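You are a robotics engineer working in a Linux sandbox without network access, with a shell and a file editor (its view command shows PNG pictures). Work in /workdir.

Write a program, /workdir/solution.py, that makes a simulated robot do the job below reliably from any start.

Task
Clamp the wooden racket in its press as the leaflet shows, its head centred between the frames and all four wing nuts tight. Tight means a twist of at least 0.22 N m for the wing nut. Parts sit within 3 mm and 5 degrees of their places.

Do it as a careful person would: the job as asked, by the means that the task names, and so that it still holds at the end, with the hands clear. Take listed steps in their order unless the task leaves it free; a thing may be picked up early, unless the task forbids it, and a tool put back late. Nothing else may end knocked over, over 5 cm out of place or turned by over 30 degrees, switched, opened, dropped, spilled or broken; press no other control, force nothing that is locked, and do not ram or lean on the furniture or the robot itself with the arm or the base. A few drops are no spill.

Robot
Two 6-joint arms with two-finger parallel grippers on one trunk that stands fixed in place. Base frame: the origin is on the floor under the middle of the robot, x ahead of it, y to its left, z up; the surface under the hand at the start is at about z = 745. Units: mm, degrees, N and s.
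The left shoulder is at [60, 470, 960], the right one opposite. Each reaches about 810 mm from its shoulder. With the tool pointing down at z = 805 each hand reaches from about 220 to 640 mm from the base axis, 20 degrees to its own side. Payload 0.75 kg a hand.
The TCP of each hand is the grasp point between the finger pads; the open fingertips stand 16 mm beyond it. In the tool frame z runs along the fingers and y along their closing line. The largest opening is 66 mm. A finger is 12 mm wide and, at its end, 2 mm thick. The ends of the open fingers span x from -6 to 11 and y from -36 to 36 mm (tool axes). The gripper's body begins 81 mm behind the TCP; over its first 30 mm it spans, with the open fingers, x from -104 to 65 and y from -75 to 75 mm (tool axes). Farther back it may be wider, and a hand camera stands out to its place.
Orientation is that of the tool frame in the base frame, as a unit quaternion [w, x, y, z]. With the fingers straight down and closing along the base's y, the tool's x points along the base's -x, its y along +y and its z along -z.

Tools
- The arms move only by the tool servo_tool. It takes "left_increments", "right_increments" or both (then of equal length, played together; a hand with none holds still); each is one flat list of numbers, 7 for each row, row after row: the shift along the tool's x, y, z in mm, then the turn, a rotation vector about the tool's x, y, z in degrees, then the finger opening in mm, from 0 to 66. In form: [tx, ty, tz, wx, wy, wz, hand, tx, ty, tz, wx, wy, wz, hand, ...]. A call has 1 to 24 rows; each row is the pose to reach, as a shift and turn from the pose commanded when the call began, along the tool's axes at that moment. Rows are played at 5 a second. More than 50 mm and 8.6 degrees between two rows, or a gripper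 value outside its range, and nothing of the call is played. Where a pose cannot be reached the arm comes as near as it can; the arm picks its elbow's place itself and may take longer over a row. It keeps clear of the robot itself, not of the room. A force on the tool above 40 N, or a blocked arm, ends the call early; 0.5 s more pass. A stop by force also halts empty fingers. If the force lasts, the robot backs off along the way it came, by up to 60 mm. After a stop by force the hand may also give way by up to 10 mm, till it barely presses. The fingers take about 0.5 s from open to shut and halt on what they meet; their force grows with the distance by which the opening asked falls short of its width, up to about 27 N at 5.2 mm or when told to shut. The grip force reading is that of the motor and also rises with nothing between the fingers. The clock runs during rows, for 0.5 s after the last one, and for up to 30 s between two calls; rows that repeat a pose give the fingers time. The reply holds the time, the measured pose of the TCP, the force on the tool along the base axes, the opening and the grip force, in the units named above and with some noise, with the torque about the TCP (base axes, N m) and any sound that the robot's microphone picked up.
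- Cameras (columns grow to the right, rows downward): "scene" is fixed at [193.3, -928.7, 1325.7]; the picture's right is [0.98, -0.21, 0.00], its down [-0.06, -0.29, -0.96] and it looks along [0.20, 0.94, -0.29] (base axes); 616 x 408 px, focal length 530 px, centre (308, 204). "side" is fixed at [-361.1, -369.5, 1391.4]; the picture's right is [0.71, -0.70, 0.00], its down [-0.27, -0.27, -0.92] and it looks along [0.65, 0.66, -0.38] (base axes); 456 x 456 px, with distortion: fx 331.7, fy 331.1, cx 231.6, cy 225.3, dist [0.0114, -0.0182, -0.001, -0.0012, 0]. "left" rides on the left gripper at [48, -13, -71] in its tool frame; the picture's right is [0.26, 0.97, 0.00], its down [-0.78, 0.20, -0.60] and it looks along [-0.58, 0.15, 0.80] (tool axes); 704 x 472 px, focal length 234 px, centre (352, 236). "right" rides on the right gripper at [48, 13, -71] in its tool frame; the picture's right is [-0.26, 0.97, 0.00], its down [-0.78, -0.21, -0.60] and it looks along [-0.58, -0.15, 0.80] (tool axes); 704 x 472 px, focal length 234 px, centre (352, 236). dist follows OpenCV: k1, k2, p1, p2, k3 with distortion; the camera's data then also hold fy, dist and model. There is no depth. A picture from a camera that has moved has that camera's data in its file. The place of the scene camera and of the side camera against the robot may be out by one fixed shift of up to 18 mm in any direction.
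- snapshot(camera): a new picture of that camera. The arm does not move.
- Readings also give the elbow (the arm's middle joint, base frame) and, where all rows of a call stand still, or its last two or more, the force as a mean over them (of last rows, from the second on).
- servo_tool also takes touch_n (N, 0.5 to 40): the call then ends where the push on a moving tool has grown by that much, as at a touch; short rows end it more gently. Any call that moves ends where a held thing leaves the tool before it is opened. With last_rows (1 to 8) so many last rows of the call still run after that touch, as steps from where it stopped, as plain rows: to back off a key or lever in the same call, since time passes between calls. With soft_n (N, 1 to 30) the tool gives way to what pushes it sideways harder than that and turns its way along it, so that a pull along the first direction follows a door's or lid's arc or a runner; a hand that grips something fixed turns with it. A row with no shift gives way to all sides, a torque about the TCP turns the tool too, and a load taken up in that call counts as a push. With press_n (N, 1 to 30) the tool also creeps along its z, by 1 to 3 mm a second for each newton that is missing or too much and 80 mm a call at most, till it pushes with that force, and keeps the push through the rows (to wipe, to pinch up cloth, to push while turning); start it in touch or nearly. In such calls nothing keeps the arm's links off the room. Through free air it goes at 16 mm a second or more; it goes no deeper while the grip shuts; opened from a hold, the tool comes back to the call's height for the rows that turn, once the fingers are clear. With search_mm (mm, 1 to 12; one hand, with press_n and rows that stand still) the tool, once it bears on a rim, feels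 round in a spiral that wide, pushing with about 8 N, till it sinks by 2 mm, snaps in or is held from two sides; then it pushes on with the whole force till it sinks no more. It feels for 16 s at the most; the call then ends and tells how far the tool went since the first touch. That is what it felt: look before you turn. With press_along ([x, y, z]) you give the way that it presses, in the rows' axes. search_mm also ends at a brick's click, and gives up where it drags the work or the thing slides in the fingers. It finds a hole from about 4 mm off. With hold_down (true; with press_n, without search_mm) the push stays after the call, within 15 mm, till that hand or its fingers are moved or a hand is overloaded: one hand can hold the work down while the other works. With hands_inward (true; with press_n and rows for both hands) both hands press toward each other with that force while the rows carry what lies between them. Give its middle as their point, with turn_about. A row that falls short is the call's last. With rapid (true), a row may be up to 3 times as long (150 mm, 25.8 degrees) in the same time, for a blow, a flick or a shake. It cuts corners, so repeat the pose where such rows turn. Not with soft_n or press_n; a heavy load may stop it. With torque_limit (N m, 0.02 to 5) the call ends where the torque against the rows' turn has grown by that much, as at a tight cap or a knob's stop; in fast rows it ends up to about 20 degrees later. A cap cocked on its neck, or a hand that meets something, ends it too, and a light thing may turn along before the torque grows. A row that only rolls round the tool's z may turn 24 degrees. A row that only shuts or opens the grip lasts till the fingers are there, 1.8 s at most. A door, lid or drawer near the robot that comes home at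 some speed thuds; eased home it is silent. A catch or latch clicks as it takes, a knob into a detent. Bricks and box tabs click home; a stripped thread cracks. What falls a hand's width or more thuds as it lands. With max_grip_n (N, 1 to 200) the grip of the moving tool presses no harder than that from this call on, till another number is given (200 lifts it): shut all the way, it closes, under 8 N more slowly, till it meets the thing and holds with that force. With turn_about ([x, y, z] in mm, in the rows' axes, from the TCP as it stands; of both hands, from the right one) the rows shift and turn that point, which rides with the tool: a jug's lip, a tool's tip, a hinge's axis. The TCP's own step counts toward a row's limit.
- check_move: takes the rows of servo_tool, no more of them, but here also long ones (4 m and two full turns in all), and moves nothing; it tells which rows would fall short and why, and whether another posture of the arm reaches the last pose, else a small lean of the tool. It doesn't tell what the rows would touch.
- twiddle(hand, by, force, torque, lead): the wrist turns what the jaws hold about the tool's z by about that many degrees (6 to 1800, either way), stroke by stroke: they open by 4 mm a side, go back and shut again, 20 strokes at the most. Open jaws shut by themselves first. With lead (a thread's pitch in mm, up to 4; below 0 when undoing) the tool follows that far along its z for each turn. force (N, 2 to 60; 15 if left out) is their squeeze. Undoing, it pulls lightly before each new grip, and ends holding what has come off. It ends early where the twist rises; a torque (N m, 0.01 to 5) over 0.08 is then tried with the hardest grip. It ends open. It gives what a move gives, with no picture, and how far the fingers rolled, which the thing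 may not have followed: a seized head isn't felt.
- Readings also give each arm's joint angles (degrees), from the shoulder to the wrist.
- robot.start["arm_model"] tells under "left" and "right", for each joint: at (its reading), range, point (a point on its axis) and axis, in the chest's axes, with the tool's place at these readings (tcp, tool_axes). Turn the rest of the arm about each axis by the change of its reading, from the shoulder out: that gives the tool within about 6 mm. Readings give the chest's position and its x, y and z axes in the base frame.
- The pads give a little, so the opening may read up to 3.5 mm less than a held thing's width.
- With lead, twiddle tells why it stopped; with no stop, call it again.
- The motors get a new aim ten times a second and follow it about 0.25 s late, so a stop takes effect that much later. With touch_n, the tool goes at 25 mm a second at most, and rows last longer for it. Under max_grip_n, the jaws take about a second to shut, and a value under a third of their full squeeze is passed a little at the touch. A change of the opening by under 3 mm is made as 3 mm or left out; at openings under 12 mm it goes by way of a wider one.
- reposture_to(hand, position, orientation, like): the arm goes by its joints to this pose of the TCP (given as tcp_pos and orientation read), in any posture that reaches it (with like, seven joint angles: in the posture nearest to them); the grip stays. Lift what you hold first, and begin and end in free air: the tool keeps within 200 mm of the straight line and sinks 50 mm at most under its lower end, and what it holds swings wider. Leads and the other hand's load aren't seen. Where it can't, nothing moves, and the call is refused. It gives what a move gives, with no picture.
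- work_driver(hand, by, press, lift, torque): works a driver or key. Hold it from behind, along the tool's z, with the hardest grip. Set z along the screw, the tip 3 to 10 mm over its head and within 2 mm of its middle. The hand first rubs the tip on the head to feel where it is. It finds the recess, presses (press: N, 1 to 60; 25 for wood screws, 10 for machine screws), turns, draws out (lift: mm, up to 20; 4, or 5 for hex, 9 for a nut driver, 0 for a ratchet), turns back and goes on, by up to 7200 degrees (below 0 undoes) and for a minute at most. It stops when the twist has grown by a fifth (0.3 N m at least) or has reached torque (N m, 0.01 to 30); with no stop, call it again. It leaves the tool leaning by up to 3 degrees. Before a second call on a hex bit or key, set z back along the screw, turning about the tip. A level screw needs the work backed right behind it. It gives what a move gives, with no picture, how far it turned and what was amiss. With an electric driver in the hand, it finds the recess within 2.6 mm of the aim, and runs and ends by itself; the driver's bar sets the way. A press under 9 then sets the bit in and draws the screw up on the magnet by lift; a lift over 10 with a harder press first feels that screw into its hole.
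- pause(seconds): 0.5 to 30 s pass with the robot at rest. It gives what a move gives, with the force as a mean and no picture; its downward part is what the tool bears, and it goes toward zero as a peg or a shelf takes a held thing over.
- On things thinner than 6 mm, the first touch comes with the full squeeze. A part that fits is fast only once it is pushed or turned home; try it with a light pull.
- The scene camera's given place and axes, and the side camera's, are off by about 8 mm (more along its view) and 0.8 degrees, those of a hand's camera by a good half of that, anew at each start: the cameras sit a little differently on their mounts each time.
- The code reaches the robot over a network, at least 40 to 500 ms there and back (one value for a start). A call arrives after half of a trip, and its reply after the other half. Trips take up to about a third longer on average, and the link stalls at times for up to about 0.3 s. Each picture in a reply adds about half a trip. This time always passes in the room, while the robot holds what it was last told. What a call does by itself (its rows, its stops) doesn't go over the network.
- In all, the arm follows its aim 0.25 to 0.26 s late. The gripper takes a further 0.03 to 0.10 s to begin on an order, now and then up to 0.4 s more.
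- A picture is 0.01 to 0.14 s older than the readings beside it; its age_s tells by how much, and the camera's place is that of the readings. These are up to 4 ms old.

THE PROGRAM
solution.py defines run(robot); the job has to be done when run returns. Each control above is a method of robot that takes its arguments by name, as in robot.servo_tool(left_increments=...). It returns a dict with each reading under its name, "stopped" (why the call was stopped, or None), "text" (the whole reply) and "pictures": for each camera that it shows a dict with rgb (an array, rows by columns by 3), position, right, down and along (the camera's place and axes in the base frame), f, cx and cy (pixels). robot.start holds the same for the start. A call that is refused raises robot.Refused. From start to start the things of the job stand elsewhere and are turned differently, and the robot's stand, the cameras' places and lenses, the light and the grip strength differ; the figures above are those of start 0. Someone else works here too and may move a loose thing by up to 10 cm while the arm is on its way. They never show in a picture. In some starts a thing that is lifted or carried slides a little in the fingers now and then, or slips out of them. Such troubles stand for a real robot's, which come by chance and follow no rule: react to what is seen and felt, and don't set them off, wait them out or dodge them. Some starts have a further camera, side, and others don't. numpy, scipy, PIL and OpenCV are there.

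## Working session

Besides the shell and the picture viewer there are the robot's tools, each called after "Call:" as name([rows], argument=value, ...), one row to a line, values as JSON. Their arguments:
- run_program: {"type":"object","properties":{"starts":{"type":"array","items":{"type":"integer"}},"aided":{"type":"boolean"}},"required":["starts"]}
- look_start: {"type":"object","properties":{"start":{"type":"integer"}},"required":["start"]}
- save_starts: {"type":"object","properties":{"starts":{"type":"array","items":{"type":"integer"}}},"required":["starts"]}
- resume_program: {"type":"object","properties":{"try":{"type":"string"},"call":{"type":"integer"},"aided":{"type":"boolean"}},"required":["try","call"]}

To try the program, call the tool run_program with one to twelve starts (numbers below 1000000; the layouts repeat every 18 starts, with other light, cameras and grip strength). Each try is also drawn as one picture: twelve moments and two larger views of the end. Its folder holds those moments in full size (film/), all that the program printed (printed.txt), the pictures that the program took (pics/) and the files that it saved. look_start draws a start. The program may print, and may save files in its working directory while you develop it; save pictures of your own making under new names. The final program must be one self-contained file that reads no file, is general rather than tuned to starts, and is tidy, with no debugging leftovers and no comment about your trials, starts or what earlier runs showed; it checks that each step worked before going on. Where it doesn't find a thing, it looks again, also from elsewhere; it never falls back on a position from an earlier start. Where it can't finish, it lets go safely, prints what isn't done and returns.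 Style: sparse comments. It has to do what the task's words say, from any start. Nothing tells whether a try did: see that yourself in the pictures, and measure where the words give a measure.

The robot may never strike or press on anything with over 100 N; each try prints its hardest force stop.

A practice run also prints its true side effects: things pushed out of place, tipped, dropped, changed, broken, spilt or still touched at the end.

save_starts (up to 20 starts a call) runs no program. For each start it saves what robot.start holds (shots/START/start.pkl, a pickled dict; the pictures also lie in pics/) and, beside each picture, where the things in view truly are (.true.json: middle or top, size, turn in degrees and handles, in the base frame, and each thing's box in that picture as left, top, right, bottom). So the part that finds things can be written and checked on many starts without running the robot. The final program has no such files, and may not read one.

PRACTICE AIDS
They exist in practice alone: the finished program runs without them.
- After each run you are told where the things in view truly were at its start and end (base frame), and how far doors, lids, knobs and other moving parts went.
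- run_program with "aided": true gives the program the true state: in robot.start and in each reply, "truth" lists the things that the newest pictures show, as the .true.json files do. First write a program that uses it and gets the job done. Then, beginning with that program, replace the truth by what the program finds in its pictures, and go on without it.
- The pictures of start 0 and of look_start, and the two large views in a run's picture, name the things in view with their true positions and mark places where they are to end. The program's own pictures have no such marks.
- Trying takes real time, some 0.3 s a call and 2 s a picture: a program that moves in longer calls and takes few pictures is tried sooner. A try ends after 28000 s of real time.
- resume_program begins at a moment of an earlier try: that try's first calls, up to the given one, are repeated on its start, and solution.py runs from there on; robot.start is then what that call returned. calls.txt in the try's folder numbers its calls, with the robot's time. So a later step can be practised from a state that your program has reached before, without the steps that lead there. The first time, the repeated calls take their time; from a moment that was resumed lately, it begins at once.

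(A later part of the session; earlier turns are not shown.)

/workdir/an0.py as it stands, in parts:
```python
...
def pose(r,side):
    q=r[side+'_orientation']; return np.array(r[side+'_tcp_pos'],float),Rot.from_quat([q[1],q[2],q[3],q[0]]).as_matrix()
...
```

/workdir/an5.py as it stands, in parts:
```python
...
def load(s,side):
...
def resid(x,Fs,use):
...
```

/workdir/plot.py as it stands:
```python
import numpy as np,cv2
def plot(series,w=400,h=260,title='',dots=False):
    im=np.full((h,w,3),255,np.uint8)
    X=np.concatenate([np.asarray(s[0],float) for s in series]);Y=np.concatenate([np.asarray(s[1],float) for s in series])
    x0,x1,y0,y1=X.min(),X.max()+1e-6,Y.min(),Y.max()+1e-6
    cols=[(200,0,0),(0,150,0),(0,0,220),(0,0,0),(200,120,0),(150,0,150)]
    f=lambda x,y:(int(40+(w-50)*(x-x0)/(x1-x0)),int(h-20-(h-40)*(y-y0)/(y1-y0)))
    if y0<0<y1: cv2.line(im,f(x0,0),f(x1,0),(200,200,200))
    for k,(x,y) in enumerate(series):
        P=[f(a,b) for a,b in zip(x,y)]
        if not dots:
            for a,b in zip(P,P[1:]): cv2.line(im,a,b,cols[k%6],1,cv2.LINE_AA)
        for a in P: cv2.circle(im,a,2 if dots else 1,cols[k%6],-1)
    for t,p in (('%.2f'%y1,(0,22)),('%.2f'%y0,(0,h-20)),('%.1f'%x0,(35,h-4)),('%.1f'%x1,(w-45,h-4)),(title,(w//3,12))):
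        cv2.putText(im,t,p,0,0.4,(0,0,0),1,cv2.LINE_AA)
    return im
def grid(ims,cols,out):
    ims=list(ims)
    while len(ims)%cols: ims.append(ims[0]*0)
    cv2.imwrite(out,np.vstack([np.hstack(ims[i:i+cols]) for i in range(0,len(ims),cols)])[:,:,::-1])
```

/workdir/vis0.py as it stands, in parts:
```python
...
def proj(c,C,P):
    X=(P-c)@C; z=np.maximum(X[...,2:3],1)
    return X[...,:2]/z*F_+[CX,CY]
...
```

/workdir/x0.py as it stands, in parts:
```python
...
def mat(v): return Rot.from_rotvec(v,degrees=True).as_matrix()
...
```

View /workdir/v/a.png

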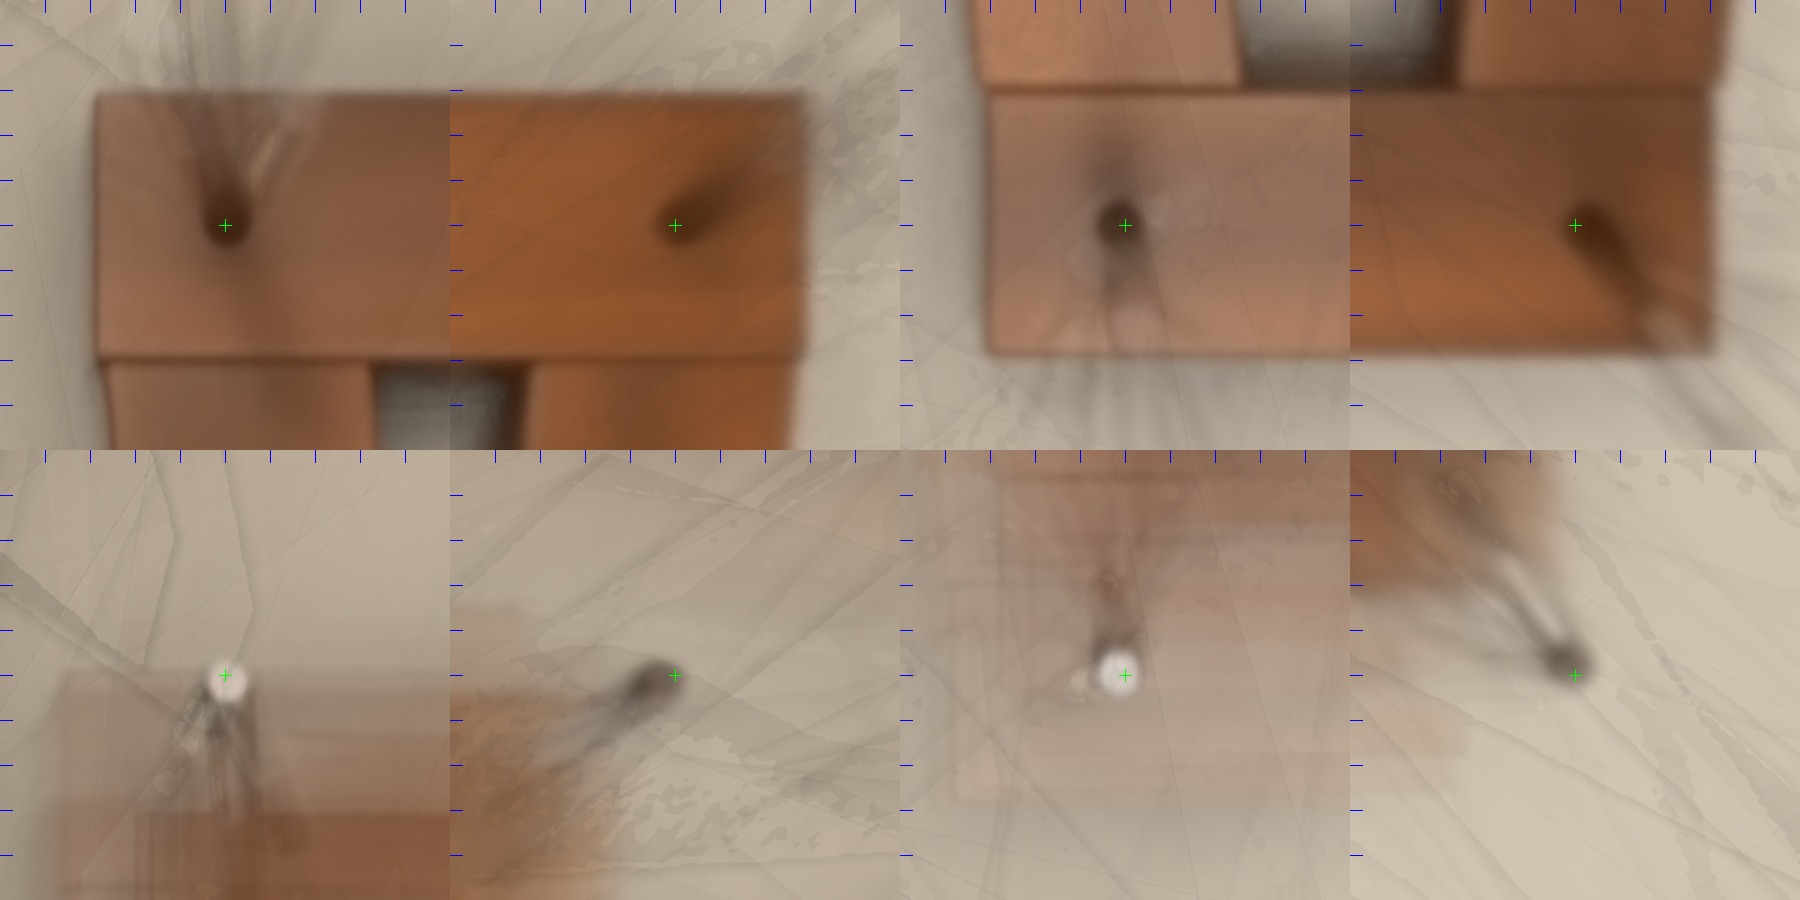

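```bash
cd /workdir
cat > an7.py <<'E'
from an5 import *
from plot import grid
def lines(rgb,side,o):
    g=cv2.GaussianBlur(rgb.astype(np.float32),(0,0),0.7)[...,0]
    m=(g<0.5*np.percentile(g,80)*0.75).astype(np.uint8)
    n,lab=cv2.connectedComponents(cv2.morphologyEx(m,cv2.MORPH_OPEN,np.ones((3,3))))
    return g,np.isin(lab,[lab[420,150],lab[430,600],lab[300,20],lab[330,690]])&(lab>0)
ims=[];MT={}
for s in (0,1,3):
  for side in ('left','right'):
    LG=[e for e in pickle.load(open(f'runs/004_start{s}/log.pkl','rb')) if 'pic' in e and e['side']==side]
    A=[]
    for e in LG:
        p,R=pose(e['r'],side);P=e['pic'];C=np.array([P['right'],P['down'],P['along']]).T
        A.append(np.r_[R.T@(P['position']-p),(R.T@C).T.ravel()])
    A=np.array(A);print(side,A.mean(0).round(4).tolist(),A.std(0)[:3])
    if s==1:
      for e in LG:
        if e['name'] in('open66','open22') and len(ims)<9:
            ims.append(np.clip(255*(e['pic']['rgb']/255.)**.6,0,255).astype(np.uint8)[120:])
grid([ims[0],ims[1],ims[3],ims[4]],2,'v/a.png')
E
python3 an7.py
```

```text
left [47.8458, -12.6997, -70.8413, 0.2565, 0.9665, -0.0007, -0.7762, 0.2056, -0.596, -0.5759, 0.1534, 0.803] [0.17 0.2  0.14]
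right [48.4721, 12.9959, -71.9445, -0.2555, 0.9668, -0.0005, -0.7762, -0.2054, -0.596, -0.5764, -0.1518, 0.803] [0.29 0.35 0.15]
left [48.2866, -12.9354, -70.8401, 0.2569, 0.9664, 0.0002, -0.7755, 0.2063, -0.5967, -0.5768, 0.1531, 0.8024] [0.19 0.22 0.29]
right [47.2526, 12.7321, -72.1409, -0.2555, 0.9668, -0.0001, -0.7758, -0.2051, -0.5967, -0.5769, -0.1524, 0.8025] [0.32 0.45 0.18]
left [47.796, -12.8016, -70.8698, 0.2557, 0.9668, 0.0012, -0.7749, 0.2057, -0.5977, -0.5781, 0.1519, 0.8017] [0.17 0.24 0.17]
right [48.3857, 13.1773, -72.0158, -0.256, 0.9667, 0.0013, -0.7752, -0.2046, -0.5977, -0.5775, -0.154, 0.8018] [0.38 0.29 0.23]
```

View /workdir/v/a.png

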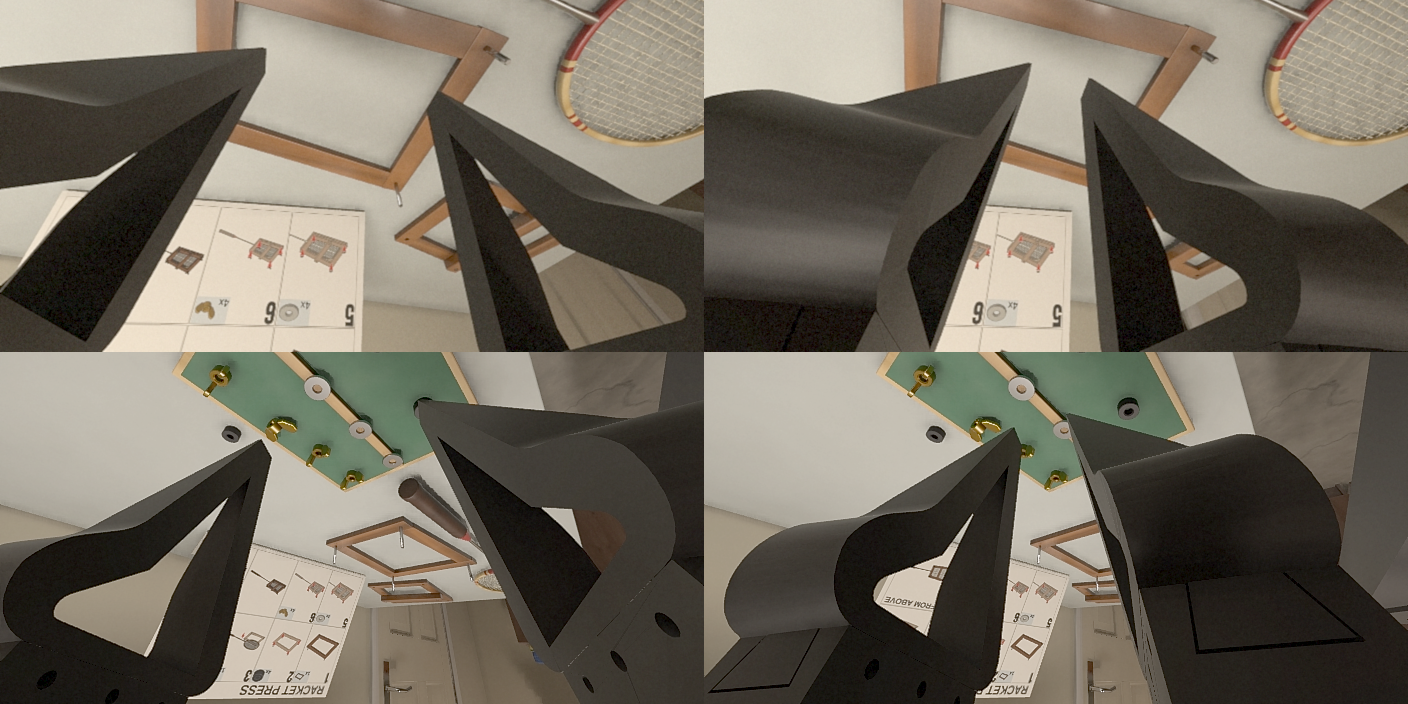

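```bash
cd /workdir; cat > an8.py <<'E'
from an5 import *
from plot import grid
D=[]
for s in (0,1,3):
  for side in ('right','left'):
    m,Fs=load(s,side)
    for r in Fs:r['dir']=np.zeros(6)
    Fs=[r for r in Fs if r['e']['name']=='cal' and len(r['idx'])>0.95*r['nok']]
    sg=np.r_[[3]*6,[.3]*6,[3]*3,[.5]*3,.4,.4,.4,[.5]*6]
    x=least_squares(lambda x:np.r_[(resid(x,Fs,(1,0))/[.5,.5,.5,.15,.15,.15]).ravel(),x/sg],np.zeros(27),loss='soft_l1').x
    LG=[e for e in pickle.load(open(f'runs/004_start{s}/log.pkl','rb')) if 'pic' in e and e['side']==side]
    A=[]
    for e in LG:
        p,R=pose(e['r'],side);P=e['pic'];C=np.array([P['right'],P['down'],P['along']]).T
        A.append(np.r_[R.T@(P['position']-p),(R.T@C).ravel()])
    A=np.mean(A,0);c=A[:3]+x[12:15];C=mat(x[15:18])@Rot.from_matrix(A[3:].reshape(3,3)).as_matrix()
    print(s,side,len(Fs),x[12:18],resid(x,Fs,(1,0)).std(0))
    D.append(dict(c=c,C=C,pics=[(int(e['name'][4:]),cv2.GaussianBlur(e['pic']['rgb'].astype(np.float32),(0,0),.7)) for e in LG if e['name'] in('open66','open40','open22','open14')]))
g0=np.array([-6,16,0,-8.,0, 6,16,2,12,14,  0,16.])
def segs(g,o):
    out=[]
    for sg in (1,-1):
        y=lambda d:sg*(o/2+d)
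        out+= [([g[0],y(g[2]),12],[g[3],y(g[4]),-20],[-1,-sg*.5,0]),([g[5],y(g[7]),12],[g[8],y(g[9]),-4],[1,sg*.5,0]),([-3.5,y(g[10]),g[11]],[3.5,y(g[10]),g[1]],[0,-sg*.3,1])]
    return out
def pts(g,o):
    P=[];T=[];N=[]
    for k,(a,b,n) in enumerate(segs(g,o)):
        a,b=np.array(a),np.array(b);t=np.linspace(0,1,(24,16,6)[k%3])[:,None];P.append(a+t*(b-a));T.append(t*0+(b-a)/np.linalg.norm(b-a));N.append(t*0+n)
    return map(np.vstack,(P,T,N))
def meas(rgb,c,C,P,T,N,w):
    uv=proj(c,C,P); t=proj(c,C,P+T)-uv; o=proj(c,C,P+N)-uv
    n=np.c_[t[:,1],-t[:,0]]; n/=np.linalg.norm(n,axis=1)[:,None]+1e-9; n*=np.sign((n*o).sum(1))[:,None]
    s=np.arange(-w-4,w+4.01,0.5); S=uv[:,None]+n[:,None]*s[None,:,None]
    pr=cv2.remap(rgb,S[...,0].astype(np.float32),S[...,1].astype(np.float32),cv2.INTER_LINEAR,borderMode=cv2.BORDER_REPLICATE)
    g=gaussian_filter1d(pr[...,0],1.4,axis=1,order=1)[:,8:-8]*2
    sc=g*(pr[:,2:-14,0]<50); k=np.clip(sc.argmax(1),1,g.shape[1]-2); i=np.arange(len(P))
    a,b,d=g[i,k-1],g[i,k],g[i,k+1]
    ok=(sc[i,k]>15)&(b>=a)&(b>=d)
    return uv+n*(s[8:-8][k]+0.25*(a-d)/np.minimum(a-2*b+d,-1e-6))[:,None],n,ok
x=np.zeros(12+6*6)
for w in (20,14,10,6,4,3,3):
    M=[]
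    for i,d in enumerate(D):
        y=x[12+6*i:18+6*i]
        for o,rgb in d['pics']:
            P,T,N=pts(g0+x[:12],o);m,n,ok=meas(rgb,d['c']+y[:3],mat(y[3:])@d['C'],P,T,N,w)
            if o<60: ok[40:46]=False;ok[86:]=False
            M.append((i,o,m,n,ok))
    def f(x):
        out=[]
        for i,o,m,n,ok in M:
            y=x[12+6*i:18+6*i];P,T,N=pts(g0+x[:12],o)
            out.append(((proj(D[i]['c']+y[:3],mat(y[3:])@D[i]['C'],P)-m)*n).sum(1)[ok])
        return np.concatenate(out+[x[:12]/20,(x[12:].reshape(6,6)/[.7,.7,2,.4,.4,.4]).ravel()*.3])
    r=least_squares(f,x,loss='cauchy',f_scale=max(.3,w/8));x=r.x
print(g0+x[:12],np.median(np.abs(r.fun))*1.48);print(x[12:].reshape(6,6))
ims=[]
for i,k in ((2,0),(2,2),(3,0),(3,3)):
    o,rgb=D[i]['pics'][k];y=x[12+6*i:18+6*i];P,T,N=pts(g0+x[:12],o)
    im=cv2.resize((255*(rgb/255)**.6).astype(np.uint8)[140:290,200:500],None,fx=3,fy=3)
    for u,v in (proj(D[i]['c']+y[:3],mat(y[3:])@D[i]['C'],P)-[200,140]+.5)*3-.5: cv2.circle(im,(int(u),int(v)),1,(255,0,0),-1)
    ims.append(im)
grid(ims,2,'v/a.png')
E
python3 an8.py
```

```text
0 right 20 [ 1.63 -0.64 -2.56  0.03  0.2  -0.05] [0.21 0.28 0.12 0.04 0.02 0.02]
0 left 23 [ 1.01  1.06 -2.57 -0.62 -0.15  0.03] [1.19 0.77 0.62 0.16 0.28 0.07]
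1 right 20 [-1.01  4.18 -0.86 -0.07  0.19 -0.09] [0.27 0.44 0.2  0.04 0.03 0.03]
1 left 22 [-3.2   0.84  4.09  0.22  0.49 -0.09] [2.24 1.57 5.41 0.74 1.24 0.18]
3 right 20 [1.87 2.42 3.62 0.32 0.54 0.01] [0.23 0.28 0.24 0.1  0.05 0.04]
3 left 21 [ 0.43  3.67 -3.29 -0.32  0.15 -0.09] [0.77 0.99 0.6  0.17 0.17 0.09]
[ -2.54  15.91   0.3  -14.14   3.56   8.89  16.     3.25  12.14  10.28   0.11  12.08] 0.12531441959849565
[[-0.97 -0.58  0.17 -0.02  0.1  -0.09]
 [ 0.56  0.24 -1.2   0.16 -0.06 -0.25]
 [ 0.27 -0.14 -0.1  -0.05  0.06 -0.06]
 [-0.27  0.44  1.24 -0.12 -0.12  0.04]
 [-0.65 -0.78  1.12 -0.02 -0.   -0.19]
 [ 0.59 -0.01 -0.77 -0.06  0.02 -0.12]]
```

View /workdir/v/a.png

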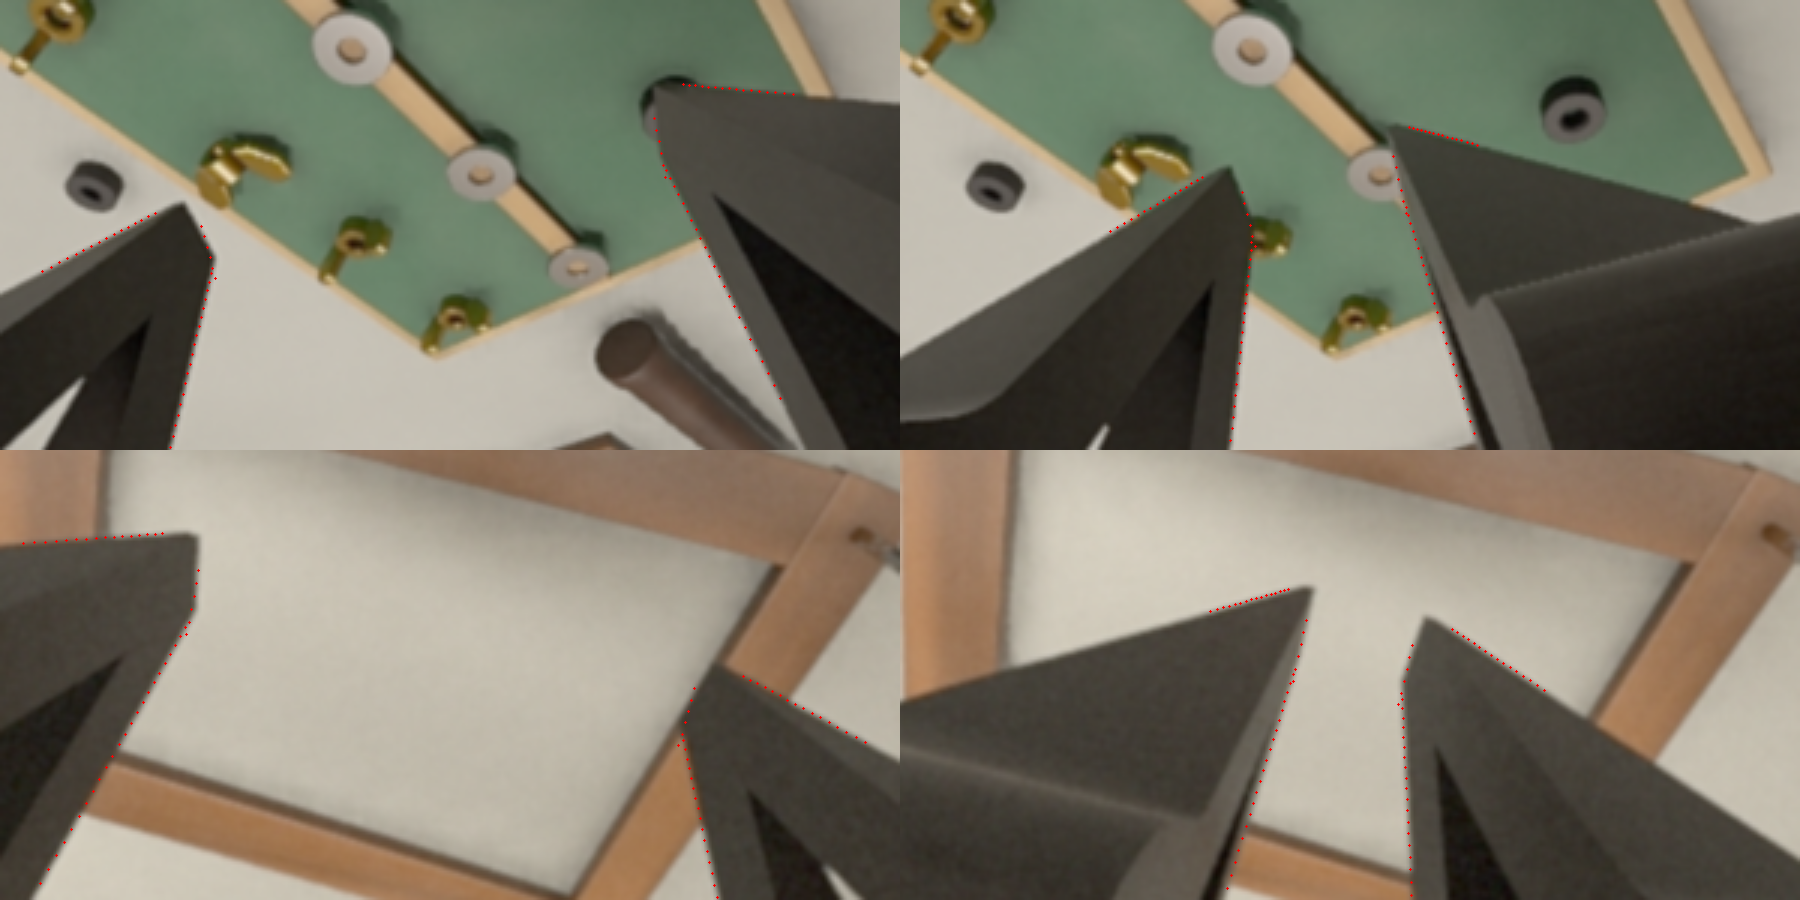

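```bash
cd /workdir; python3 - <<'E'
s=open('an8.py').read()
s=s.replace("([-3.5,y(g[10]),g[11]],[3.5,y(g[10]),g[1]]","([.5,y(g[10]),g[11]],[6.5,y(g[10]),g[1]]").replace("g0=np.array([-6,16,0,-8.,0, 6,16,2,12,14,  0,16.])","g0=np.array([-2.5,16,0,-14.,3, 9,16,3,12,10,  0,16.])").replace("if o<60: ok[40:46]=False;ok[86:]=False","if o<60: ok[slice(40,46) if D[i]['c'][1]>0 else slice(86,92)]=False")
s=s.replace("ims=[]\nfor i,k","""for o in (66,22):
  for i in (2,3):
    y=x[12+6*i:18+6*i];c,C=D[i]['c']+y[:3],mat(y[3:])@D[i]['C'];rgb=dict(D[i]['pics'])[o]
    dark=cv2.morphologyEx((rgb.max(-1)<62).astype(np.uint8),cv2.MORPH_OPEN,np.ones((5,5)))
    print(o,i,[(u,int(np.argmax(dark[150:,u]))+150) for u in (5,60,120,180,520,580,640,698)])
ims=[]
for i,k""")
open('an8.py','w').write(s)
E
python3 an8.py | tail -11
```

```text
[ -2.43  14.9    0.27 -14.12   3.57   8.92  16.     3.21  12.15  10.32  -0.06  14.83] 0.11808188546024152
[[-0.96 -0.57  0.13  0.    0.12 -0.09]
 [ 0.58  0.11 -1.25  0.06 -0.05 -0.25]
 [ 0.29 -0.15 -0.11 -0.06  0.06 -0.06]
 [-0.24  0.37  1.26 -0.19 -0.12  0.03]
 [-0.64 -0.77  1.09  0.01  0.01 -0.21]
 [ 0.63 -0.07 -0.75 -0.11  0.01 -0.13]]
66 2 [(5, 312), (60, 306), (120, 280), (180, 249), (520, 177), (580, 150), (640, 150), (698, 150)]
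66 3 [(5, 187), (60, 183), (120, 178), (180, 174), (520, 255), (580, 150), (640, 320), (698, 307)]
22 2 [(5, 439), (60, 309), (120, 291), (180, 272), (520, 206), (580, 150), (640, 150), (698, 150)]
22 3 [(5, 217), (60, 211), (120, 223), (180, 217), (520, 283), (580, 150), (640, 323), (698, 306)]
```

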